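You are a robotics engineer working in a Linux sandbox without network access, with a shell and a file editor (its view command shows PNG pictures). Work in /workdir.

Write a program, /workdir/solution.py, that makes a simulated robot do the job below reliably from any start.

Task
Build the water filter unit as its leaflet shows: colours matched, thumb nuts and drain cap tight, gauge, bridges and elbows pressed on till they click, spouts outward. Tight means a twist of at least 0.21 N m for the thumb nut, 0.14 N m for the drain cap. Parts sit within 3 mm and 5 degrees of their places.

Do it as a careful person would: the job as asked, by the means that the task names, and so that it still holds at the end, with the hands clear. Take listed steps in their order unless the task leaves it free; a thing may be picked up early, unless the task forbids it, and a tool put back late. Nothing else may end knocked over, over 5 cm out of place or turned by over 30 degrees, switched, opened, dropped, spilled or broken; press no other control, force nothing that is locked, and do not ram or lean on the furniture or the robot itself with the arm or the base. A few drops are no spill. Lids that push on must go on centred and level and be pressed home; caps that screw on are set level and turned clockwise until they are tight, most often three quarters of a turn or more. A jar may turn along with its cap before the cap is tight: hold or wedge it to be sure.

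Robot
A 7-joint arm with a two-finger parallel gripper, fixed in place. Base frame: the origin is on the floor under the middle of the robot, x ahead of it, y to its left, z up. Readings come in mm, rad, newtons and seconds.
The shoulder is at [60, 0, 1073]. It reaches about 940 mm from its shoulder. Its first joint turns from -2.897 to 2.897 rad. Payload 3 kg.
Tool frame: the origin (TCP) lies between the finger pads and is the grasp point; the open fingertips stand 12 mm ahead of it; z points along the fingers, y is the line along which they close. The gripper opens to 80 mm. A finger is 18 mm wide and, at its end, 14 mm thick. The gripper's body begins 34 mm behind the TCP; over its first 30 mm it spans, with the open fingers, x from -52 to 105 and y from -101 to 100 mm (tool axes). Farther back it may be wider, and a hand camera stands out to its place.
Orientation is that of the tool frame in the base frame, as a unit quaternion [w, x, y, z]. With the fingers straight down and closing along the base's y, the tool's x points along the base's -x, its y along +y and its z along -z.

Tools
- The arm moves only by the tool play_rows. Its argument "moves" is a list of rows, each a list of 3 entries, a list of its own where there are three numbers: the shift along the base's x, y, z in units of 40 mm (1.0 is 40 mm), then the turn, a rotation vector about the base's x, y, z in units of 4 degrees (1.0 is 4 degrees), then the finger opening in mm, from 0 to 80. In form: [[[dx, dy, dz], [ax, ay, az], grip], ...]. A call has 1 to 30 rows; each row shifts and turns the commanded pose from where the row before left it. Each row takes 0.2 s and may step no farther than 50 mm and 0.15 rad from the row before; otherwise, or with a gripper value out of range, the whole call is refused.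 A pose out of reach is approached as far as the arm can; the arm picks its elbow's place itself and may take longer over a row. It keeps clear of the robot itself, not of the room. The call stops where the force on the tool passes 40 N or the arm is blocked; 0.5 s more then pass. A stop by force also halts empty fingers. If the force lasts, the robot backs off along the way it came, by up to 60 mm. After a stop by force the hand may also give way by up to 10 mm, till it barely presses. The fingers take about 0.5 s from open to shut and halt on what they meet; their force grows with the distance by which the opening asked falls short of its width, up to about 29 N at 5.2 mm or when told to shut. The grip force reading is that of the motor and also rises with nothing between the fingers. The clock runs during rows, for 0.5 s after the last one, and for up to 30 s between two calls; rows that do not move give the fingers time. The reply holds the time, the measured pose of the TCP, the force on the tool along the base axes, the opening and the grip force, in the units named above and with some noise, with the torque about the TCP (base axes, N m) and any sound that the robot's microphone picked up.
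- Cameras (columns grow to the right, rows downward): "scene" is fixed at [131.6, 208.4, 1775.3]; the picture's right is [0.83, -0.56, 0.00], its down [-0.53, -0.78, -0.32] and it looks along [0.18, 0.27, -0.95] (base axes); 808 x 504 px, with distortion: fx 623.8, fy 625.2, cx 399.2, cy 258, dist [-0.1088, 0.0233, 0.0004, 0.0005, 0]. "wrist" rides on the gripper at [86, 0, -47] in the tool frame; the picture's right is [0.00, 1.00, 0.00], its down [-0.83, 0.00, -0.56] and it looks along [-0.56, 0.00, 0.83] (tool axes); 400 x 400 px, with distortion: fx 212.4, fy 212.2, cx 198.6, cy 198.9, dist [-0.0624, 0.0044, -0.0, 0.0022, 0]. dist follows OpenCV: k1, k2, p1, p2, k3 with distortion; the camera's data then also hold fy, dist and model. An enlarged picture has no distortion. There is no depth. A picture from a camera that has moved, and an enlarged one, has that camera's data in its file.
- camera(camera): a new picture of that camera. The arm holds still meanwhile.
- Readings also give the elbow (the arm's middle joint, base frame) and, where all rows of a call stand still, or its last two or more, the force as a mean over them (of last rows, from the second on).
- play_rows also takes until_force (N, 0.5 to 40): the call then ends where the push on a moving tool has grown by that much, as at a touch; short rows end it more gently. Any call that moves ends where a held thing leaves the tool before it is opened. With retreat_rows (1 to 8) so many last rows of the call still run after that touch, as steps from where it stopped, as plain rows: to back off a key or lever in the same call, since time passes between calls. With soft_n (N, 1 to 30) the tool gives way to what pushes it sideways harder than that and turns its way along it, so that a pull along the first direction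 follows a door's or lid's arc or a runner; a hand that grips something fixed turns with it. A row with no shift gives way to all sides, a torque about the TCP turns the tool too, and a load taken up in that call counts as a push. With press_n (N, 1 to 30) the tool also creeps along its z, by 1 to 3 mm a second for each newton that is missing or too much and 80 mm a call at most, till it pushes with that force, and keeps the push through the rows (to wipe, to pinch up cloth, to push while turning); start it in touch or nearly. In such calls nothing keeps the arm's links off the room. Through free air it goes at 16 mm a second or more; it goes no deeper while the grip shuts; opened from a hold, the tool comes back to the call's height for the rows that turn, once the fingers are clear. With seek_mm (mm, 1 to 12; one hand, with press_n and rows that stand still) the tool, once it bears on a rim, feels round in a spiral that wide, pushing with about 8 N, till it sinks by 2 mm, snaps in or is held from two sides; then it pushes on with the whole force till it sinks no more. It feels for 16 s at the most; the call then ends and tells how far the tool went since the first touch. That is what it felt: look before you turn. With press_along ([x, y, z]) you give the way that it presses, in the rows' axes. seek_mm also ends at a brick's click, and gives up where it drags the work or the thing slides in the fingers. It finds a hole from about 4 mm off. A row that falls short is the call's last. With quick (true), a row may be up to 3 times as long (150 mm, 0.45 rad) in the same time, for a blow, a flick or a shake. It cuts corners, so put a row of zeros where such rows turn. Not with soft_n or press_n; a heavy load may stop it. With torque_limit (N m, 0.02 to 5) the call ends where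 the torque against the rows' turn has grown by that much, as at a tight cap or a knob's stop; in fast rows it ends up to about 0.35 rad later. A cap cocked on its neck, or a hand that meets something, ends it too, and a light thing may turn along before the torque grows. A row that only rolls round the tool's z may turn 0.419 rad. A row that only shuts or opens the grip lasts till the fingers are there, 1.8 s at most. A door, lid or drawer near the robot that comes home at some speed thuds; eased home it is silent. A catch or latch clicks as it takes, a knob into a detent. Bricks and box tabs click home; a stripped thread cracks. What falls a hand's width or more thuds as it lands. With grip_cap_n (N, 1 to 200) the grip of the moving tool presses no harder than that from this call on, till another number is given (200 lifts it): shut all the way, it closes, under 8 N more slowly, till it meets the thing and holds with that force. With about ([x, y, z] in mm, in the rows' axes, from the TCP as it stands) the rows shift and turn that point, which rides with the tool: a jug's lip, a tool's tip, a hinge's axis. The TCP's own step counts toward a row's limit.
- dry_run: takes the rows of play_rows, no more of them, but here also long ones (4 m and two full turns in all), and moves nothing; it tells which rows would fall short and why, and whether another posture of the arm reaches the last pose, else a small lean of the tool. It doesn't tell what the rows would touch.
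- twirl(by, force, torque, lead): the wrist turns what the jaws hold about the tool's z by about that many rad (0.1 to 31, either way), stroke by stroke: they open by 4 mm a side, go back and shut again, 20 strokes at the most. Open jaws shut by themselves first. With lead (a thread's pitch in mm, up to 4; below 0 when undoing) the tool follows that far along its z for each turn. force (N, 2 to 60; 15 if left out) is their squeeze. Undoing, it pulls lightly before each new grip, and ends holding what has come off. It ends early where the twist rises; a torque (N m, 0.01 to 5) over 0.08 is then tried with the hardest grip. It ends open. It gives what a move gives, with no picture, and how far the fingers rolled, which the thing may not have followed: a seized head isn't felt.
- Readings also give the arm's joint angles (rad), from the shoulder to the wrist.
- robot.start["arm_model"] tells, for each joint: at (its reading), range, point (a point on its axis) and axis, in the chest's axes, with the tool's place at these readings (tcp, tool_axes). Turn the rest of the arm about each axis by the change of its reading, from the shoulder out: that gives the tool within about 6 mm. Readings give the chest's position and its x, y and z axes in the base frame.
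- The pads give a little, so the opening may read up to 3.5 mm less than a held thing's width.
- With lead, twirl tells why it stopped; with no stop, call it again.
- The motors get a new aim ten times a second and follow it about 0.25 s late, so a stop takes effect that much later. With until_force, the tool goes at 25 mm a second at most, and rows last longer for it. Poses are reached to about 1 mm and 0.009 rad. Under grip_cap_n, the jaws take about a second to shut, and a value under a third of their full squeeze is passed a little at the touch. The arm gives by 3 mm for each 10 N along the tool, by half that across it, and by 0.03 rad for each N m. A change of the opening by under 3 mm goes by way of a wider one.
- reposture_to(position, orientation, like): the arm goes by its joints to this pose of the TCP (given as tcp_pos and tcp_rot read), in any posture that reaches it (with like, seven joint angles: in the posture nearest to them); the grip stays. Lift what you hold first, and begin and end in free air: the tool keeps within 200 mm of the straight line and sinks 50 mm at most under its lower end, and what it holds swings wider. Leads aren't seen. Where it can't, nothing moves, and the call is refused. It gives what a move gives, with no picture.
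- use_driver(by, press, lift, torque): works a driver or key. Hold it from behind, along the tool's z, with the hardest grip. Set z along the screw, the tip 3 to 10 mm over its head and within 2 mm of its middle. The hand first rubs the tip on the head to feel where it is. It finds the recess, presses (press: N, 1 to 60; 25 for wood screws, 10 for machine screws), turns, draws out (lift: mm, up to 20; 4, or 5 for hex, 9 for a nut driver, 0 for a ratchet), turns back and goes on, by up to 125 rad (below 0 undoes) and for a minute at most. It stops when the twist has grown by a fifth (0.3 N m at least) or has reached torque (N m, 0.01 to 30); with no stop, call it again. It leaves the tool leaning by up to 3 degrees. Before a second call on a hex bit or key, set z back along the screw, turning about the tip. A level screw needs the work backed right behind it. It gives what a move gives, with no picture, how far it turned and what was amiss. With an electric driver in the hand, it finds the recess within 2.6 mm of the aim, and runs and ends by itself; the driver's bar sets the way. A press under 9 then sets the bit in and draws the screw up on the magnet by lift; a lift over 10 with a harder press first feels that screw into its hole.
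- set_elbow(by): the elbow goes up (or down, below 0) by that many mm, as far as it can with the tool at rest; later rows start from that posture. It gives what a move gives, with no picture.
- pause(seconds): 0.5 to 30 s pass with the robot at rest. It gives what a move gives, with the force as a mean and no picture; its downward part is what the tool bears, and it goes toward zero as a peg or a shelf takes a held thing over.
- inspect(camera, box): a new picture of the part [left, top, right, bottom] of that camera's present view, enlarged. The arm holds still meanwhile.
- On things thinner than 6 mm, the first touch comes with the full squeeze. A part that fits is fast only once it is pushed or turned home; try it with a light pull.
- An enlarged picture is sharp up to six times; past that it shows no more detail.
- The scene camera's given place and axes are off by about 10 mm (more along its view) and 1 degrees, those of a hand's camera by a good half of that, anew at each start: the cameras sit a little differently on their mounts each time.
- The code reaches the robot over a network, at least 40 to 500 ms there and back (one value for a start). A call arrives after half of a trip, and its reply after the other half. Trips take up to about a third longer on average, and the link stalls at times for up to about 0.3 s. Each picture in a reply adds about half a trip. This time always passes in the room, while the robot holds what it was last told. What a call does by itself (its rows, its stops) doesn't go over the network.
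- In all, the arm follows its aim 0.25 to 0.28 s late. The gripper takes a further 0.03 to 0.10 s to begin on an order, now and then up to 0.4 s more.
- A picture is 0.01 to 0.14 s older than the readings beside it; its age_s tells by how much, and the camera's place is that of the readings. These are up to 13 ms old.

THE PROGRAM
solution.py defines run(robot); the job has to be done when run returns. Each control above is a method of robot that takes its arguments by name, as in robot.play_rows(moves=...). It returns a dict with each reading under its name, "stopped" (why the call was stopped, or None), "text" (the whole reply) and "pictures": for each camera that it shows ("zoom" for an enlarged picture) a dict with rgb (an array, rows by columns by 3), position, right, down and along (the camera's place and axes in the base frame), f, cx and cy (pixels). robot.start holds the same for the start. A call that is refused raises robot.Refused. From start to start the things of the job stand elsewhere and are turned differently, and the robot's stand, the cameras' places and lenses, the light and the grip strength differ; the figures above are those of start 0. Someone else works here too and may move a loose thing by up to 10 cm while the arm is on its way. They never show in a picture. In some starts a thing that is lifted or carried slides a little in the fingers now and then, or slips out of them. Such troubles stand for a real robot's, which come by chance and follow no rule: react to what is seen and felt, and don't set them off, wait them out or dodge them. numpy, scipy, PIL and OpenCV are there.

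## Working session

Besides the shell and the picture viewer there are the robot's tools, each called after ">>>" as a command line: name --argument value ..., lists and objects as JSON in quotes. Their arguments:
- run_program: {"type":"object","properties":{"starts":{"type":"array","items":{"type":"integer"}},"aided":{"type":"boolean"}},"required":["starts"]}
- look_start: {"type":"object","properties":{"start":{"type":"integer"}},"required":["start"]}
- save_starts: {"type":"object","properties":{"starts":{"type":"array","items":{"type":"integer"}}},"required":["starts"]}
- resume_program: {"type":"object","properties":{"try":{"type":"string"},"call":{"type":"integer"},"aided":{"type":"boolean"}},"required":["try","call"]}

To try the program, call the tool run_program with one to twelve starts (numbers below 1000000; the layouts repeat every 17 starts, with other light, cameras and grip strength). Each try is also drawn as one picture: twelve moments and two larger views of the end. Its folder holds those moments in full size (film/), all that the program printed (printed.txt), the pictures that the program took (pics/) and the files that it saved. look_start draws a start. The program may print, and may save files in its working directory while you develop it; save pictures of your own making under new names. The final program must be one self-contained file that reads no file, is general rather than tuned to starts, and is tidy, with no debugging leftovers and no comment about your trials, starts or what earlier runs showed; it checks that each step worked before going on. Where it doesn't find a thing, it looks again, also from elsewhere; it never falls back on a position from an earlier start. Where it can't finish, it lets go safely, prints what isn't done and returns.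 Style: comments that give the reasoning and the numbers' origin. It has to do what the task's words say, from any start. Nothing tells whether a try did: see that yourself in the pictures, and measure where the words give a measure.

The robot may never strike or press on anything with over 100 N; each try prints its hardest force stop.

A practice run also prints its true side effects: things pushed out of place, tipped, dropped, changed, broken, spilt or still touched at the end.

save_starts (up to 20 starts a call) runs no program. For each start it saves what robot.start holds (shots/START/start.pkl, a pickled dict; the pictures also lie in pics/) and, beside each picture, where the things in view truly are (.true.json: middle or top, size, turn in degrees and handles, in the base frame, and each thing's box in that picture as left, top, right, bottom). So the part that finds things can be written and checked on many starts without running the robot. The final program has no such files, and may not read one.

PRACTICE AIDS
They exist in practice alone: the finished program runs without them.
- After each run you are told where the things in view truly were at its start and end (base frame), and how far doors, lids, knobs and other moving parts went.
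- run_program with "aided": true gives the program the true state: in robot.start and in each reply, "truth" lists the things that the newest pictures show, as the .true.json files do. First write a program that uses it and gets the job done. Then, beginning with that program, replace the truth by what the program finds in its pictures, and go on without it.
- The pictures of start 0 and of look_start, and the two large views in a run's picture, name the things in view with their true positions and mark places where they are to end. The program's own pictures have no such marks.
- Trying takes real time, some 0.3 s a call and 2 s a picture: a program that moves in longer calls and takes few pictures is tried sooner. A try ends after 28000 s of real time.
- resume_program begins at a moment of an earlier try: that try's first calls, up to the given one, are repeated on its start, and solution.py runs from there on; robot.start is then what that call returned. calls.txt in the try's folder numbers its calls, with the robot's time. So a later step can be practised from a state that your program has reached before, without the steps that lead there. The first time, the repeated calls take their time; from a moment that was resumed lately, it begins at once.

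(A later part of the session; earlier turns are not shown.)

```bash
cd /workdir; cat src/30_parts.py src/32_steps.py src/40_room.py src/50_sight.py
```

```text
# ---------------------------------------------------------------- the kit
# Sizes are as measured in close pictures. Each part's origin is the middle of its foot.

@dataclass(eq=False)
class Kind:
    name: str
    solids: list
    paints: tuple      # the colours by which it is found
    width: float = 0   # between the pads
    waist: tuple = ()  # from which height to which the pads can bear on it
    grips: tuple = ()  # the TCP's usual height over its foot, and a higher one for tight places
    period: float = 0  # the turn after which it looks the same; 0 for round things
    count: int = 1
    spans: tuple = ()  # other ways to take it: the hand's yaw, the x of the grip's middle and its width
    twist: float = 0   # the torque (N m) at which it counts as tight, if it is screwed on
    falls: tuple = (90, 180)  # the turns about its x (degrees) in which it can lie after a fall

    @cached_property
    def corners(self):
        points = np.vstack([solid.points for solid in self.solids])
        return points[ConvexHull(points).vertices]

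    @cached_property
    def rests(self):
        """The poses in which it can rest on the level 0, the upright one first."""
        poses = [Pose(R=turn([angle * DEG, 0, 0])) for angle in (0, *self.falls)]
        return [pose.raised(-pose(self.corners)[:, 2].min()) for pose in poses]

    @cached_property
    def undersides(self):
        """The outward normals of the faces on which it can rest: those that its centre is right over."""
        faces, centre = ConvexHull(self.corners).equations, np.append(self.centre(), 1)
        below = centre - (faces @ centre)[:, None] * faces * [1, 1, 1, 0]
        return faces[(below @ faces.T).max(1) < 0.01, :3]

    def centre(self, paint=None):
        """The middle of its volume, or of that part of it which has this paint."""
        hulls = [ConvexHull(solid.points) for solid in self.solids if paint in (None, solid.colour)]
        return np.average([hull.points.mean(0) for hull in hulls], 0, [hull.volume for hull in hulls])

    def mark(self, rest):
        """The paint that shows best in that pose, and its middle; a fallen gauge hides its dial."""
        paint = "brass" if self is GAUGE and rest.tilt else self.paints[0]
        return paint, rest(self.centre(paint))

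    def turned(self, rest, point):
        """Things in that pose, at all yaws that can be told apart, with their mark at the point."""
        rest = rest.shifted(-self.mark(rest)[1])
        return [Thing(self, Pose.flat(*point, yaw) @ rest)
                for yaw in np.arange(0, Thing(self, rest).period or 0.1, 30.1 * DEG)]


def cartridge(colour):
    return Kind(f"{colour} cartridge", [
        lathe([(24.4, 22.2), (120.2, 22.2)], colour), lathe([(0, 22), (24.4, 22)], "plastic"),
        lathe([(120.2, 22), (126, 22), (130, 18)], "plastic"),
        lathe([(130, 7), (147, 7), (148.7, 5.5)], "plastic")], (colour, "plastic"),
        44, (0, 126), (117, 124), falls=(90,))


def pipe_leg(x, colour):
    return lathe([(0, 8.5), (28, 8.5), (30, 6.5)], colour, (x, 0, 0))


def elbow(colour):
    return Kind(f"{colour} elbow", [
        pipe_leg(0, colour), lathe([(0, 6), (17, 6)], colour, (0, 0, 21.5), True),
        lathe([(17, 4), (23, 4)], "plastic", (0, 0, 21.5), True)], (colour, "plastic"),
        17, (0, 28), (20, 27), 2 * np.pi, spans=((np.pi / 2, 7.2, 31.5),), falls=(90, -90, 180))


CAP = Kind("drain cap", [lathe([(0, 13.6), (15.5, 13.6), (18, 11.1)], "black")], ("black",),
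           27, (0, 16), (15.5, 19), twist=0.14)
GAUGE = Kind("gauge", [lathe([(28, 16.5), (28.3, 16.5)], "white"), lathe([(15, 19), (26, 19), (28, 17.4)], "steel"),
                       lathe([(0, 12), (15, 12)], "brass")], ("white", "brass", "steel"), 38, (15, 26), (23, 30))
CARTRIDGES = {colour: cartridge(colour) for colour in ("orange", "black", "teal", "green")}
RING = Kind("seal ring", [lathe([(0, 13), (0.5, 13.5), (7.3, 13.5), (7.8, 13)], "red"),
                          lathe([(7.8, 7.5), (7.9, 7.5)], None)], ("red",),
            27, (0, 7.5), (13.6,), count=4, falls=(90,))
HEAD = Kind("head", [block((-156, 156), (-21, 21), (0, 22), "white")]
            + [block(xs, (-21, 21), (22, 22.3), colour)
               for xs, colour in (((-124, -106), "red"), ((106, 124), "blue"))]
            + [lathe([(22, 4), (33, 4), (34, 3)], "steel", (x, 0, 0))
               for x in (-96, -72, -40, -16, 16, 40, 72, 96)],
            ("red", "blue", "white"), 42, (0, 22), (18, 27), 2 * np.pi,
            spans=((0, -25, 42), (0, 25, 42)), falls=())
NUT = Kind("thumb nut", [lathe([(5.5, 14.8), (15, 14.8)], "brass"), lathe([(0, 8), (5.5, 8)], "brass")],
           ("brass",), 30, (5.5, 15), (15, 20), count=2, twist=0.21)
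BRIDGE = Kind("bridge", [pipe_leg(-16, "yellow"), pipe_leg(16, "yellow"),
                         lathe([(-16, 7), (16, 7)], "yellow", (0, 0, 22), True)], ("yellow",),
              14, (15, 28), (21, 27), np.pi, 3, ((np.pi / 2, 0, 49),))
ELBOWS = {colour: elbow(colour) for colour in ("red", "blue")}
KINDS = [HEAD, *CARTRIDGES.values(), GAUGE, CAP, BRIDGE, NUT, RING, *ELBOWS.values()]

# The base's frame: x runs from IN to OUT, z is the height over the bench.
PLATE_TOP, SOCKET_TOP, SHOULDER, SPIGOT_TOP = 26.0, 42.0, 156.0, 174.7
HEAD_SEAT, HEAD_TOP, NIPPLE_TOP, STUD_TOP = 164.6, 186.6, 198.6, 203.0
ROW_Y, SOCKET_XS, POST_XS = 24.0, (-84, -28, 28, 84), (-142, 142)
LABEL_SPOTS = np.array([(-134, -34, 26.4), (134, -34, 26.4)])
LABELS = [block((x - 12, x + 12), (y - 12, y + 12), (z - 0.1, z), colour)
          for (x, y, z), colour in zip(LABEL_SPOTS, ("red", "blue"))]
PLATE = block((-160, 160), (-60, 60), (0, PLATE_TOP), "plate")
SOCKETS = [lathe([(26, 26.7), (SOCKET_TOP, 26.7)], "socket", (x, ROW_Y, 0)) for x in SOCKET_XS]
STUBS = [lathe([(26, 4), (38, 4)], "brass", (-58, -33, 0)), lathe([(26, 4.7), (35, 4.7), (36, 4)], "brass", (58, -33, 0))]
POSTS = [lathe(profile, "post", (x, ROW_Y, 0)) for x in POST_XS
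         for profile in ([(26, 7), (HEAD_SEAT, 7)], [(HEAD_SEAT, 4), (STUD_TOP, 4)])]
BASE = Kind("base", [*LABELS, PLATE, *SOCKETS, *STUBS, *POSTS], ("red", "blue", "orange", "teal", "green", "brass"),
            period=2 * np.pi)


@dataclass(eq=False)
class Thing:
    kind: Kind
    pose: Pose

    @property
    def corners(self):
        return self.pose(self.kind.corners)

    @property
    def middle(self):
        return self.pose((self.kind.corners.min(0) + self.kind.corners.max(0)) / 2)

    @property
    def bottom(self):
        return self.corners[:, 2].min()

    @property
    def top(self):
        return self.corners[:, 2].max()

    @property
    def stands(self):
        return self.pose.tilt < 3 * DEG

    @property
    def period(self):
        """The turn about the upright after which it looks the same; 0 for a round thing on its foot or head."""
        return self.kind.period if abs(self.pose.R[2, 2]) > 0.95 else 2 * np.pi

    @property
    def solids(self):
        return placed(self.kind.solids, self.pose)

    @property
    def hiders(self):
        return placed(self.kind.solids, self.pose, hide=True)

    def settled(self, levels):
        """The thing tipped onto the nearest face that it can rest on, on the nearest of these levels."""
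        down = min(self.kind.undersides @ self.pose.R.T, key=lambda normal: normal[2])
        thing = Thing(self.kind, Pose.about(self.middle, swing(down, -UP)) @ self.pose)
        return Thing(self.kind, thing.pose.raised(min(levels - thing.bottom, key=abs)))
@dataclass(eq=False)
class Step:
    kind: Kind
    seat: Pose    # where the part's foot ends, in the base's frame
    mouth: float  # the height at which its foot meets the socket, spigot or stud
    host: Kind    # what carries that socket, spigot or stud

    @property
    def clicks(self):
        return self.kind in (GAUGE, BRIDGE, *ELBOWS.values())


def leaflet(colours):
    """The leaflet's steps 2 to 8; within each, the order is free."""
    def row(kind, x, seat, mouth, host, yaw=0.0):
        return Step(kind, Pose.flat(x, ROW_Y, seat, yaw), mouth, host)

    sockets = [(x, CARTRIDGES[colour]) for x, colour in zip(SOCKET_XS, colours)]
    return [[Step(CAP, Pose((58, -33, PLATE_TOP)), 36, BASE), Step(GAUGE, Pose((-58, -33, PLATE_TOP)), 38, BASE)],
            [row(kind, x, PLATE_TOP, SOCKET_TOP, BASE) for x, kind in sockets],
            [row(RING, x, SHOULDER, SPIGOT_TOP, kind) for x, kind in sockets],
            [row(HEAD, 0, HEAD_SEAT, STUD_TOP, BASE)],
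            [row(NUT, x, HEAD_TOP, STUD_TOP, HEAD) for x in POST_XS],
            [row(BRIDGE, x, HEAD_TOP, NIPPLE_TOP, HEAD) for x in (-56, 0, 56)],
            [row(ELBOWS["red"], -96, HEAD_TOP, NIPPLE_TOP, HEAD, np.pi),
             row(ELBOWS["blue"], 96, HEAD_TOP, NIPPLE_TOP, HEAD)]]
# ---------------------------------------------------------------- room to move
# Whatever stands on the bench counts as solid from the bench up, so a hand that is clear at
# its lowest point was clear all the way down.

# The least gaps, given how well each is placed, and those beyond which more room counts for nothing.
FINGER_GAPS, HAND_GAPS, ARM_GAPS = (1.5, 8.0), (5.0, 22.0), (6.0, 30.0)


def strain(gap, limits):
    """0 where there is all the room wanted, 1 where it is barely enough, inf below that."""
    need, want = limits
    return np.where(gap < need, np.inf, ramp(gap, want, need) ** 2)


@lru_cache(256)
def columns_of(kind, pose):
    """A thing as columns with rounded boxes for their plan: x, y, yaw, half sides, rounding, top."""
    rows = []
    for solid in placed(kind.solids, pose):
        plan = solid.points[:, :2].astype(np.float32)
        (x, y), (a, b), angle = cv2.minAreaRect(plan)
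        is_round = cv2.contourArea(cv2.convexHull(plan)) < 0.85 * a * b
        r = min(a, b) / 2 * is_round
        rows.append((x, y, angle * DEG, a / 2 - r, b / 2 - r, r, solid.points[:, 2].max()))
    return np.array(rows, np.float32)


def gaps(balls, columns, reach=40.0):
    """For each set of balls (sets by balls by 4), the least distance to a column, up to reach."""
    size = balls[..., 3:] + reach
    low, high = (balls[..., :3] - size).min((0, 1)), (balls[..., :3] + size).max((0, 1))
    span = np.hypot(columns[:, 3:4], columns[:, 4:5]) + columns[:, 5:6]
    near = np.all((columns[:, :2] + span > low[:2]) & (columns[:, :2] - span < high[:2]), 1)
    x, y, yaw, a, b, r, top = columns[near & (columns[:, 6] > low[2])].T
    balls = balls.astype(np.float32)
    dx, dy, dz = balls[..., :1] - x, balls[..., 1:2] - y, balls[..., 2:3] - top
    u = np.abs(dx * np.cos(yaw) + dy * np.sin(yaw)) - a
    v = np.abs(dy * np.cos(yaw) - dx * np.sin(yaw)) - b
    side = np.hypot(np.maximum(u, 0), np.maximum(v, 0)) + np.minimum(np.maximum(u, v), 0) - r
    gap = np.hypot(np.maximum(side, 0), np.maximum(dz, 0)) + np.minimum(np.maximum(side, dz), 0)
    return np.min(gap - balls[..., 3:], axis=(1, 2), initial=reach)


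class Relief:
    """The distance to the furniture, from a map of its heights in a frame on the bench."""

    EDGES, LEVELS = np.arange(-660, 661, 12.0), np.arange(0, 420, 4.0)

    def __init__(self, frame, tops):
        self.frame, self.tops = frame, tops
        self.spacing = np.array([12.0, 12.0, 4.0])
        self.field = ndimage.distance_transform_edt(tops[..., None] <= self.LEVELS, self.spacing).astype(np.float32)

    def without(self, place, radius):
        """The same, but with nothing low within that radius of the place."""
        x, y = self.EDGES[:-1] + 6 - self.frame.inv()(place)[:2, None]
        return Relief(self.frame, self.tops * ((np.hypot(x[:, None], y) > radius) | (self.tops > 70)))

    def gaps(self, balls):
        first = np.array([self.EDGES[:2].mean(), self.EDGES[:2].mean(), 0])
        where = (self.frame.inv()(balls[..., :3]) - first) / self.spacing
        distance = ndimage.map_coordinates(self.field, np.moveaxis(where, -1, 0), order=1, mode="nearest")
        return np.min(distance - balls[..., 3], axis=1)
# ---------------------------------------------------------------- seeing

class Eyes:
    """Takes pictures and corrects what the robot says of the hand camera's place."""

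    def __init__(self, robot, arm):
        self.robot, self.arm = robot, arm
        self.lens = View(robot.start["pictures"]["wrist"])
        self.mount = arm.pose.inv() @ self.lens.given
        self.offset, self.fix = np.zeros(3), np.zeros(6)
        self.gain = np.ones(3, np.float32)

    def develop(self, picture):
        view = View({**picture, "position": picture["position"] - self.offset}, self.fix)
        view.tool = self.arm.pose
        view.hiders = placed(finger_solids(self.arm.width), view.tool, hide=True)
        view.balance(self.gain)
        return view

    def wide(self):
        self.arm.rest()
        return self.develop(self.robot.camera(camera="wrist")["pictures"]["wrist"])

    def zoom(self, points, margin):
        """An enlarged picture of these points and margin mm about them; 68 px is the sharpest."""
        self.arm.rest()
        camera = (self.arm.pose @ self.mount).nudged(self.fix)
        points = np.atleast_2d(points)
        uv = self.lens.project(points, camera)
        depth = max(((points - camera.p) @ camera.R[:, 2]).min(), 30)
        size = self.lens.size.min()
        half = np.clip(np.ptp(uv, axis=0).max() / 2 + margin * self.lens.f[0] / depth, 34, size / 2)
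        middle = np.clip((uv.min(0) + uv.max(0)) / 2, half, size - half)
        box = [int(a) for a in (*(middle - half), *(middle + half))]
        return self.develop(self.robot.inspect(camera="wrist", box=box)["pictures"]["zoom"])

    def scene(self):
        view = View(self.robot.camera(camera="scene")["pictures"]["scene"])
        view.balance()
        return view

    def pose_for(self, point, axes, z):
        """The tool's pose with these axes and at the level z whose camera looks straight at the point."""
        along = axes @ self.mount.R[:, 2]
        place = point - axes @ self.mount.p
        return Pose(place + along * (z - place[2]) / along[2], axes)

    def calibrate(self, views, base):
        """Fits the camera's mount and the base's pose to many views of the two labels."""
        # The camera's given place and the TCP's reading differ by a steady mm or so.
        slopes = np.vstack([np.hstack([v.tool.R, np.eye(3)]) for v in views] + [0.1 * np.eye(6)[3:]])
        apart = np.concatenate([v.given.p - v.tool.p for v in views] + [np.zeros(3)])
        self.mount.p, self.offset = np.split(np.linalg.lstsq(slopes, apart, rcond=None)[0], 2)
        seen = []
        for view in views:
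            view.given = view.given.shifted(-self.offset)
            for spot, label in zip(LABEL_SPOTS, LABELS):
                places, areas = blobs(view, label.colour, base(spot)[2])
                miss = np.linalg.norm(places - base(spot), axis=1) + 1e3 * (abs(areas - 520) > 200)
                if miss.min(initial=1e3) < 30:
                    seen.append((view, spot, view.project(places[miss.argmin()])))
        if len(seen) < 6:
            raise Setback("the base's labels were seen too seldom")

        def pose_of(x):
            return base.nudged([*x[:3], 0, 0, x[3]])

        def camera_of(view, x):
            return view.given.nudged(x[4:])

        def misses(x):
            return np.concatenate([x / prior] + [
                (view.project(pose_of(x)(spot), camera_of(view, x)) - uv) / view.px_per_mm(base(spot))
                for view, spot, uv in seen])

        prior = np.array([20, 20, 20, 0.1, 6, 6, 6, 0.012, 0.012, 0.012])
        x = least_squares(misses, np.zeros(10), x_scale=prior, loss="soft_l1").x
        x, share = fit(views, BASE.solids, ("red", "blue"), pose_of, x, prior, (3, 1.5, 1, 1),
                       camera_of=camera_of)
        if share < 0.55:
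            raise Setback("the views of the base's labels disagree")
        self.fix = x[4:]
        return pose_of(x)


def blobs(view, colour, z, free=1):
    """The middles and areas of this paint's patches, taken to lie at the level z."""
    mask = (view.paint(colour) > 0.5).astype(np.uint8) & free
    _, _, stats, middles = cv2.connectedComponentsWithStats(mask)
    keep = stats[1:, cv2.CC_STAT_AREA] >= 4
    places = view.on_level(middles[1:][keep], z)
    scale = np.array([view.px_per_mm(p) for p in places])
    return places, stats[1:, cv2.CC_STAT_AREA][keep] / scale ** 2


def between_marks(red, blue, z):
    """The frame at the level z midway between a red mark and a blue one, with x toward the blue."""
    return Pose.flat(*(red + blue)[:2] / 2, z, heading(blue - red))


def labelled(red, blue, level):
    """The base's pose, given where its labels are."""
    return between_marks(red, blue, level) @ Pose(-LABEL_SPOTS.mean(0) * [1, 1, 0])


def find_base(views, level):
    """A red and a blue label the right way apart on a dark plate; None if there is no such pair."""
    reds, blues = ([p for view in views for p, area in zip(*blobs(view, label.colour, level + PLATE_TOP))
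                    if 120 < area < 900] for label in LABELS)
    plate = grid(np.linspace(-110, 110, 12), [-45, -30, -15, 0], PLATE_TOP)
    best, most = None, 0.45
    for red, blue in itertools.product(reds, blues):
        misfit = abs(np.linalg.norm(blue - red) / np.ptp(LABEL_SPOTS[:, 0]) - 1)
        if misfit > 0.08:
            continue
        pose, dark = labelled(red, blue, level), np.zeros(len(plate), bool)
        for view in views:
            uv = view.project(pose(plate))
            rgb = view.sample(uv[None])[0]
            dark |= view.inside(uv) & (rgb.max(1) < 0.8 * view.grey) & (np.ptp(rgb, axis=1) < 0.3 * rgb.max(1))
        if dark.mean() - 3 * misfit > most:
            best, most = pose, dark.mean() - 3 * misfit
    return best
```

```bash
cd /workdir; cat src/51_find.py src/52_relief.py src/60_plan.py
```

```text
# ---------------------------------------------------------------- finding the parts

SURE = 0.62  # real parts score about 0.7 to 1, look-alikes in the leaflet or in shadows less


def contrast(view, thing, free):
    """How much more of the thing's paints there is within their outlines than around (up to 1).

    Only the free pixels count; None if too little of the thing is in sight.
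    """
    paints, solids = [paint for paint in thing.kind.paints if paint in PAINTS], thing.solids
    uv = view.project(np.vstack([s.points for s in solids if s.colour in paints]))
    if view.inside(uv).mean() < 0.6:
        return None
    model = np.zeros(free.shape, np.uint8)
    # The cameras look down, so higher pieces cover lower ones.
    for solid in sorted(solids, key=lambda s: s.points[:, 2].max()):
        view.fill(model, solid, 1 + (*paints, solid.colour).index(solid.colour))
    rim = 2 * int(5 * view.px_per_mm(thing.pose.p)) + 1
    shares = []
    for i, paint in enumerate(paints):
        want = (model == i + 1).astype(np.uint8)
        within = cv2.erode(want, cv2.getStructuringElement(cv2.MORPH_CROSS, (3, 3)))
        around = (cv2.dilate(want, np.ones((rim, rim))) - want) & free & (model == 0)
        if np.count_nonzero(within & free) > max(0.6 * np.count_nonzero(within), 8):
            shares.append(cv2.mean(view.paint(paint), within & free)[0] - cv2.mean(view.paint(paint), around)[0])
    return np.mean(shares) if shares else None


class Search:
    """Looks for things on a level in a set of pictures, past the things that are already known."""

    def __init__(self, views, known, level, paints=()):
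        # What lies under the level can't hide a thing, but its paint could be taken for the thing's.
        similar = {*paints, *(["orange", "brass", "yellow"] if {"orange", "brass", "yellow"} & {*paints} else [])}
        self.hiders = [solid for thing in known for solid in thing.hiders
                       if solid.points[:, 2].max() > level + 3 or solid.colour in similar & {*HUES, "black"}]
        self.free, self.level = {view: 1 - view.cover(self.hiders + view.hiders) for view in views}, level

    def ratings(self, thing, views=None):
        rated = [(contrast(view, thing, self.free[view]), view) for view in views or self.free]
        return sorted((pair for pair in rated if pair[0] is not None), key=lambda pair: -pair[0])

    def score(self, thing, views=None):
        """Unknown things hide it in some views, so the better ones count. None if it is out of sight."""
        shares = [share for share, _ in self.ratings(thing, views)]
        return np.percentile(shares, 60) if shares else None

    def climbed(self, thing):
        """The thing slid on its level for as long as its score rises."""
        views = [view for _, view in self.ratings(thing)]
        views = views[::len(views) // 6 + 1]
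        for step in (8, 8, 8, 4, 4):
            near = [Thing(thing.kind, thing.pose.shifted(by)) for by in step * grid([0, -1, 1], [0, -1, 1], 0)]
            thing = max(near, key=lambda thing: sum(share for share, _ in self.ratings(thing, views)))
        return thing

    def best(self, things):
        """The one of several poses at a place that looks most like the pictures."""
        views = [view for _, view in self.ratings(things[0])[:4]]
        return max(things, key=lambda thing: sum(share for share, _ in self.ratings(thing, views)))

    def refined(self, thing, reaches, tilt=0.0):
        """The thing moved until it fits, and the share of outline that does.

        It slides and turns on its level; given a spread of tilt, it is free in all ways.
        """
        def pose_of(x):
            return Pose.about(thing.middle, x[3:]).shifted(x[:3]) @ thing.pose

        views = [view for _, view in self.ratings(thing)[:6]] or list(self.free)
        x, share = fit(views, thing.kind.solids, thing.kind.paints, pose_of, np.zeros(6),
                       np.array([30, 30, 50 * tilt, tilt, tilt, 0.5 * bool(thing.period)]), reaches, self.hiders)
        return Thing(thing.kind, pose_of(x)), share

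    def closest(self, thing, reaches=(7, 4, 2, 1)):
        """The same from all yaws for a standing elbow, as only its outline tells which way it points."""
        yaws = np.arange(0, 360, 30) * DEG if thing.kind in ELBOWS.values() and thing.stands else [0]
        fits = [self.refined(Thing(thing.kind, thing.pose @ Pose.flat(0, 0, 0, yaw)), reaches) for yaw in yaws]
        return max(fits, key=lambda found: found[1])

    def patches(self, colour, z):
        """The middles of this paint's patches on whose place most views agree, the surest first."""
        places = [blobs(view, colour, z, free) for view, free in self.free.items()]
        places = np.vstack([middles[(areas > 60) & (areas < 9000)] for middles, areas in places])
        around = places[:, None] + grid([-6, 0, 6], [-6, 0, 6], 0)
        votes, seen = np.zeros((2, len(places)))
        for view, free in self.free.items():
            uv = view.project(around)
            u, v = np.clip(uv.round().astype(int), 0, view.size - 1).transpose(2, 0, 1)
            counts = view.inside(uv) * free[v, u]
            votes += np.sum(counts * view.paint(colour)[v, u], 1)
            seen += counts.sum(1)
        agreement, kept = votes / (seen + 3), []
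        for i in np.argsort(-agreement):
            if agreement[i] > 0.25 and all(np.linalg.norm(places[i] - other) > 16 for other in kept):
                kept.append(np.median(places[np.linalg.norm(places - places[i], axis=1) < 20], axis=0))
        return kept

    def crossing(self, colour, near):
        """The point where the lines of sight to this paint's nearest patch meet, in a list, if there are two."""
        across, eyes = [], []
        for view, free in self.free.items():
            places, areas = blobs(view, colour, near[2], free)
            miss = np.linalg.norm(places - near, axis=1) + 1e3 * (areas < 60)
            if miss.min(initial=1e3) < 60:
                ray = unit(places[miss.argmin()] - view.pose.p)
                across.append(np.eye(3) - np.outer(ray, ray))
                eyes.append(across[-1] @ view.pose.p)
        return [np.linalg.lstsq(np.vstack(across), np.concatenate(eyes), rcond=None)[0]] if eyes[1:] else []

    def posed(self, rough, levels):
        """How a thing that may have tumbled lies, and the merit of that guess: about 1.4 at best.

        It mostly rests on one of the levels; propped up by something, it can lie anyhow.
        """
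        kind, starts, options = rough.kind, [rough], []
        for tilt in np.arange(0, max(kind.falls, default=-1) + 1, 45) * DEG:
            rolls = np.arange(0, kind.period * (0 < tilt < 3) or 0.1, 45.1 * DEG)
            rests = [Pose(R=turn([tilt, 0, 0]) @ turn(roll * UP)) for roll in rolls]
            starts += [self.best([thing for rest in rests for thing in kind.turned(rest, point)])
                       for point in self.crossing(kind.mark(rests[0])[0], rough.middle)]
        for start in starts:
            free, _ = self.refined(start, (9, 6, 4, 2), 0.2)
            for thing, doubt in ((free, 0.15), (free.settled(levels), 0)):
                thing, share = self.refined(thing, (2, 1))
                options.append((thing, share + 0.5 * (self.score(thing) or 0) - doubt - 0.04 * (not thing.stands)))
        return max(options, key=lambda option: option[1])

    def guesses(self, kind, rest):
        """Groups of things in that pose of rest; each group stands for one place where one may be."""
        if kind is HEAD:
            reds, blues = (self.patches(colour, self.level + 22) for colour in ("red", "blue"))
            return [[Thing(kind, between_marks(red, blue, self.level))]
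                    for red, blue in itertools.product(reds, blues) if abs(np.linalg.norm(blue - red) - 230) < 15]
        paint, middle = kind.mark(rest)
        # A standing cartridge shows the side of its band, which lies up to its radius off its axis.
        offsets = (0, -14, 14) if kind in CARTRIDGES.values() and not rest.tilt else 0
        return [[thing for by in grid(offsets, offsets, 0) for thing in kind.turned(rest, place + by)]
                for place in self.patches(paint, self.level + middle[2])]

    def find(self, kind, rests, allowed):
        """The things of this kind at allowed places, with their scores, the best first."""
        rough = [self.best(things) for rest in rests for things in self.guesses(kind, rest)
                 if allowed(things[0].middle)]
        kept = []
        for thing in sorted(rough, key=lambda thing: -(self.score(thing) or 0))[:kind.count + 7]:
            thing, _ = self.closest(self.climbed(thing), (7, 5, 3))
            if all(np.linalg.norm(thing.middle - other.middle) > 20 for _, other in kept):
                kept.append((self.score(thing) or 0, thing))
            if sum(score > SURE + 0.1 for score, _ in kept) == kind.count:
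                break
        return sorted(kept, key=lambda pair: -pair[0])
# ---------------------------------------------------------------- the furniture's shape

def straightened(view):
    """The picture's fine detail without distortion, where it is valid, and its camera matrix."""
    K = np.array([[view.f[0], 0, view.c[0]], [0, view.f[1], view.c[1]], [0, 0, 1]])
    # Ratios to the neighbourhood don't depend on the exposure.
    detail = np.log(cv2.GaussianBlur(view.rgb.astype(np.float32), (0, 0), 0.6) + 20)
    detail -= cv2.GaussianBlur(detail, (0, 0), 3)
    valid = cv2.undistort(1 - view.cover(view.hiders), K, view.dist)
    return cv2.undistort(detail, K, view.dist), cv2.erode(valid, np.ones((13, 13))), K


def stereo_points(views, level, free):
    """Points on textured surfaces, for the first picture's free pixels, from others taken some cm off.

    Each height is tried in turn: at the right one, all pictures agree around a pixel.
    """
    def power(image):
        return cv2.blur(cv2.transform(image * image, np.ones((1, 3))), (7, 7))

    (first, valid, K), eye = straightened(views[0]), views[0].pose
    free = cv2.erode(cv2.undistort(free, K, views[0].dist), np.ones((7, 7)))
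    to_rays, contrast = eye.R @ np.linalg.inv(K), power(first) + 1e-4
    # Even steps in parallax, of about half a pixel, from below the bench to near the camera.
    drops = 1 / np.linspace(1 / (eye.p[2] - level + 60), 1 / 130, 130)
    cost = np.zeros((len(drops), *valid.shape), np.float32)
    for view in views[1:]:
        other, other_valid, K = straightened(view)
        for i, drop in enumerate(drops):
            plane = np.eye(3) - np.outer(eye.p - view.pose.p, UP) / drop
            moved, seen = (cv2.warpPerspective(image, K @ view.pose.R.T @ plane @ to_rays, valid.shape[::-1],
                                               flags=cv2.INTER_LINEAR | cv2.WARP_INVERSE_MAP)
                           for image in (other, other_valid))
            cost[i] += np.where(seen, power(first - moved) / contrast, 1) / (len(views) - 1)
    # Only edges themselves count, as the window smears them over their surroundings.
    rows, columns = np.nonzero(valid & free & (np.linalg.norm(first, axis=2) > 0.08))
    cost = cost[:, rows, columns]
    best = cost.argmin(0)
    rival = np.where(np.abs(np.arange(len(drops))[:, None] - best) > 5, cost, 9).min(0)
    sure = (cost.min(0) < np.minimum(0.28, 0.5 * rival)) & (best > 0)
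    rays = np.column_stack([columns, rows, np.ones(len(rows))])[sure] @ to_rays.T
    return eye.p - rays * (drops[best[sure]] / rays[:, 2])[:, None]


def leaflet_plane(points):
    """The frame of the steep plane that most points lie on (x level, y up it), and its range in x."""
    chance, best, plane = np.random.default_rng(0), np.zeros(0, int), None
    for a, b, c in points[chance.integers(len(points), size=(300, 3))]:
        normal = unit(np.cross(b - a, c - a) + 1e-9)
        near = np.flatnonzero(np.abs((points - a) @ normal) < 4)
        if 0.2 < abs(normal[2]) < 0.8 and len(near) > len(best):
            best = near
    if len(best) < 2000:
        return Pose(), (0, 0)
    middle = points[best].mean(0)
    normal = np.linalg.eigh(np.cov(points[best].T))[1][:, 0]
    normal *= np.sign(normal[2])
    level = unit(np.cross(UP, normal))
    plane = Pose(middle, np.column_stack([level, np.cross(normal, level), normal]))
    # Other things that the plane happens to cut give few points.
    counts, edges = np.histogram(plane.inv()(points[best])[:, 0], np.arange(-400, 400, 4))
    dense = np.flatnonzero(counts > len(best) / 1000)
    return plane, (edges[dense[0]] - 4, edges[dense[-1] + 1] + 4)


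def furniture_relief(points, base, known):
    """The relief of what the points show beside the known things' columns."""
    edges, levels, points = Relief.EDGES, Relief.LEVELS, base.inv()(points)
    cells = (edges[1:] + edges[:-1]) / 2
    middles, shape = grid(cells, cells, 0), (len(cells), len(cells))
    # Parts lie close under the leaflet, so it gets a plane of its own, up to its top at 270.
    plane, (left, right) = leaflet_plane(points[(points[:, 2] > 30) & (np.abs(points[:, 0]) < 330)])
    x, _, over = plane.inv()(middles).T
    leaflet = -over / plane.R[2, 2]
    leaflet = np.where((x > left) & (x < right) & (leaflet < 330), leaflet.clip(0, 270), 0).reshape(shape)
    x, _, over = plane.inv()(points).T
    counts = np.histogramdd(points[(x < left) | (x > right) | (over > 20)], (edges, edges, levels))[0]
    # Stereo smears a thing by about 10 mm, and the bench itself by as much in height.
    beside = gaps(np.append(base(middles), 0 * middles[:, :1], 1)[:, None], known).reshape(shape) > 14
    counts *= beside[..., None] * (levels[1:] > 12)
    # False matches come in small clumps, or hang in the air; real surfaces give hundreds of points.
    dense = ndimage.uniform_filter(counts, (3, 3, 7), mode="constant") * 63 > 40
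    clumps = ndimage.label(ndimage.maximum_filter(dense, (3, 3, 7)))[0]
    solid = (counts > 1) & dense & np.isin(clumps, clumps[..., levels[1:] < 120])
    tops = (solid * levels[1:]).max(2).astype(np.float32)
    tops *= (tops > 60) | (ndimage.uniform_filter(np.sign(tops), 5) > 0.25)
    # Plain patches between the edges give no points, so gaps of a few cm are filled.
    tops = cv2.morphologyEx(tops, cv2.MORPH_CLOSE, np.ones((5, 5))) * beside
    # The tips of tall things are often missed.
    return Relief(base, np.maximum(tops + 0.15 * np.maximum(tops - 50, 0), leaflet))
# ---------------------------------------------------------------- planning

OVERHEAD = 175.0  # at this height the fingertips pass over any loose part, wherever it has got to
NO_LOAD = np.zeros((0, 4))


def in_steps(a, b, longest):
    """Postures from a to b, both included."""
    return np.linspace(a, b, int(np.ceil(np.max(np.abs(b - a) / longest))) + 1)


class Bench:
    """What is known to stand where."""

    def __init__(self, shoulder):
        # A first guess at the bench's height; the views of the base's labels measure it.
        self.base = Thing(BASE, Pose((0, 0, 740.0)))
        self.loose, self.fitted = [], []
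        self.area = None  # the polygon round the places where the parts first stood
        # Till the bench is surveyed, all of it counts as being as high as a standing leaflet.
        self.furniture = Relief(self.base.pose, np.full((2, 2), 270))
        self.trunk = np.float32([[*shoulder[:2], 0, 0, 0, 110, shoulder[2] + 60]])

    @property
    def level(self):
        return self.base.pose.p[2]

    def inset(self, place):
        """How far a place is within the area; the bench goes on for a part's radius, 13 mm, beyond that."""
        return cv2.pointPolygonTest(self.area, tuple(place[:2]), True)

    def things(self, without=()):
        return [thing for thing in [self.base] + self.fitted + self.loose if thing not in without]

    def columns(self, without=(), extra=()):
        return np.vstack([self.trunk] + [columns_of(thing.kind, thing.pose)
                                         for thing in self.things(without) + list(extra)])

    def hiders(self, without=()):
        return [solid for thing in self.things(without) for solid in thing.hiders]

    def move_base(self, pose):
        shift = pose @ self.base.pose.inv()
        for thing in [self.base] + self.fitted:
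            thing.pose = shift @ thing.pose


class Pilot:
    """Chooses postures and paths that keep the robot clear of what is on the bench."""

    def __init__(self, arm, bench):
        self.arm, self.bench, self.chain = arm, bench, arm.chain
        self.spurned = []  # poses of the tool at which something has gone wrong

    def bearing(self, point):
        return heading(point - self.chain.shoulder)

    def balls(self, q, opening, load=NO_LOAD):
        """Balls that cover the arm and what it carries, in each posture."""
        *_, tcp, R = self.chain.forward(q)
        return np.concatenate([in_frames(np.vstack([finger_balls(opening), HAND_BALLS, load]), tcp, R),
                               self.chain.forearm(q)], 1)

    def room(self, balls, columns, reach):
        return np.minimum(gaps(balls, columns, reach), self.bench.furniture.gaps(balls))

    def hand_strain(self, p, R, opening, columns):
        fingers, hand = in_frames(finger_balls(opening), p, R), in_frames(HAND_BALLS, p, R)
        # What the fingertips stay above, such as a part's seat, doesn't cramp them.
        tips = (fingers[..., 2] - fingers[..., 3]).min()
        height = (hand[..., 2] - hand[..., 3]).min(1) - self.bench.level
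        return (strain(self.room(fingers, columns[columns[:, 6] > tips], FINGER_GAPS[1]), FINGER_GAPS)
                + strain(np.minimum(self.room(hand, columns, HAND_GAPS[1]), height), HAND_GAPS))

    def arm_strain(self, q, columns):
        # A wrist near its stops, or a nearly straight wrist or elbow, leaves little freedom to correct.
        low, high = self.chain.rolls(q)
        return (strain(self.room(self.chain.forearm(q), columns, ARM_GAPS[1]), ARM_GAPS) + 0.3 * np.abs(q[:, 2])
                + 0.1 * strain(np.minimum(q[:, 6] - low, high - q[:, 6]), (0, 1))
                + 0.3 * ramp(q[:, 3], 1.0, 0.5) + ramp(q[:, 5], 0.3, -0.4))

    def rate(self, tools, opening, columns):
        """The best posture for each tool pose, and how awkward it is; inf where there is none."""
        p, R = stacked(tools)
        q, (hand, arm) = np.zeros((len(p), 7)), np.full((2, len(p)), np.inf)
        near = self.chain.within_reach(p, R)
        if near.any():
            hand[near] = self.hand_strain(p[near], R[near], opening, columns)
        # The next try comes from another side: 20 mm or 25 degrees count as different.
        for pose in self.spurned:
            hand += 0.5 * ((np.linalg.norm(p - pose.p, axis=1) < 20) & (np.sum(R * pose.R, (1, 2)) > 2.81))
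        # The elbow swings aside only where that may get the forearm past something.
        for swivel in (0, -0.4, 0.4, -0.8, 0.8, -1.2, 1.2):
            todo = np.flatnonzero(hand + 0.3 * abs(swivel) + 0.3 < (hand + arm).min() if swivel else hand < np.inf)
            if len(todo):
                postures, reached = self.chain.solve(p[todo], R[todo], self.chain.seeds(p[todo], R[todo], swivel))
                cost = np.where(reached, self.arm_strain(postures, columns), np.inf)
                better = cost < arm[todo]
                q[todo[better]], arm[todo[better]] = postures[better], cost[better]
        return q, hand + arm

    def widest_roll(self, tool, q, opening, limit):
        """The longest arc that the last joint alone can turn there: the turn to its start, and its length."""
        turns = np.arange(*self.chain.rolls(q), 3 * DEG) - q[6]
        tools = [tool @ Pose.flat(0, 0, 0, by) for by in turns]
        arcs, count = ndimage.label(self.hand_strain(*stacked(tools), opening, self.bench.columns()) <= limit)
        if not count:
            raise Setback("no room to turn the hand")
        arc = turns[arcs == 1 + np.bincount(arcs)[1:].argmax()]
        return arc[0], arc[-1] - arc[0]

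    def first_reached(self, poses, seeds):
        """The posture, in a list, for the first of these poses that the arm gets to."""
        postures, reached = self.chain.solve(*stacked(poses), seeds, drift=True)
        # An elbow at 0.7 rad has 5 mm of reach in hand, about the model's error.
        return list(postures[reached & (postures[:, 3] > 0.7)][:1])

    def ascent(self, pose, q):
        """A function that gives, for a height, pairs of postures: one straight over the pose, one at that height.

        Where the arm can't rise that far, the second is drawn in, toward the shoulder or aslant, or set upright.
        """
        rungs, inward = [q], unit((self.chain.shoulder - pose.p) * [1, 1, 0])
        while len(rungs) < 28 and (higher := self.first_reached([pose.raised(20 * len(rungs))], rungs[-1])):
            rungs += higher

        @lru_cache
        def pairs(height):
            rise = max(height - pose.p[2], 0)
            top = np.array([np.interp(rise / 20, range(len(rungs)), joint) for joint in np.transpose(rungs)])
            if rise / 20 <= len(rungs) - 1:
                return [[top, top]]
            lines = [[pose.raised(rise).shifted(turn(angle * DEG * UP) @ inward * by) for by in range(20, 220, 20)]
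                     for angle in (0, -55, 55)]
            upright = [Pose(drawn_in.p, hand_axes(heading(pose.R[:, 1]) - np.pi / 2)) for drawn_in in lines[0]]
            ends = sum((self.first_reached(line, top) for line in lines), [])
            return [[top, end] for end in ends or self.first_reached(upright, self.chain.seeds(*stacked(upright), 0))]

        return pairs

    def route(self, tool, q, over, load):
        """The postures of the lowest way, by the joints, between a straight rise and a straight descent."""
        start, columns, end = self.arm.pose, self.bench.columns(), tool.p[2] + over
        ups, downs = self.ascent(start, self.arm.q), self.ascent(tool, q)
        for margin, height in itertools.product((18, 6), np.arange(min(start.p[2], end), self.bench.level + 540, 20)):
            for up, down in itertools.product(ups(height), downs(max(height, end))):
                ends = list(itertools.pairwise(up + down[::-1]))
                # These steps move the hand by about 15 mm.
                legs = [self.balls(in_steps(a, b, [.017, .023, .03, .023, .03, .03, .04]), self.arm.width, load)
                        for a, b in ends]
                lowest = (legs[1][..., 2] - legs[1][..., 3]).min() - self.bench.level
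                if lowest > OVERHEAD - 20 and self.room(np.vstack(legs), columns, 20).min() > margin:
                    # Short legs stay near the straight line, so the robot doesn't pick a way of its own.
                    return np.vstack([up[0]] + [in_steps(a, b, [0.8] * 6 + [3])[1:] for a, b in ends])
        raise Setback("no clear way there")

    def travel(self, tool, q, over=0, load=NO_LOAD):
        """Goes over a pose that has the posture q, by that much or as high as the arm gets there.

        load holds balls for a thing in the hand.
        """
        arm, postures = self.arm, self.route(tool, q, over, load)
        way = self.chain.poses(postures)
        # The model is some mm off, so the last pose is put right over the true one.
        rise, top = way[0].p[2] - arm.pose.p[2], way[-1].p[2] - tool.p[2]
        way[-1] = tool.raised(top)
        if rise > 4 and not arm.rise(rise):
            raise Setback("stopped on the way up")
        # As it rises, the arm may swing its elbow otherwise than foreseen; the way is then planned anew.
        if rise > 20 and np.abs(arm.q - postures[0]).max() > 0.3:
            return self.travel(tool, q, over, load)
        if not (all(map(arm.go, way[1:], postures[1:])) and (top < over + 4 or arm.follow([tool.raised(over)]))):
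            raise Setback("stopped on the way")

    def visit(self, goals):
        """Goes to the first of these poses that has room; False if none has."""
        q, cost = self.rate(goals, self.arm.grip, self.bench.columns())
        for i in np.flatnonzero(cost < 0.5)[:1]:
            self.travel(goals[i], q[i])
            return True
        return False
```

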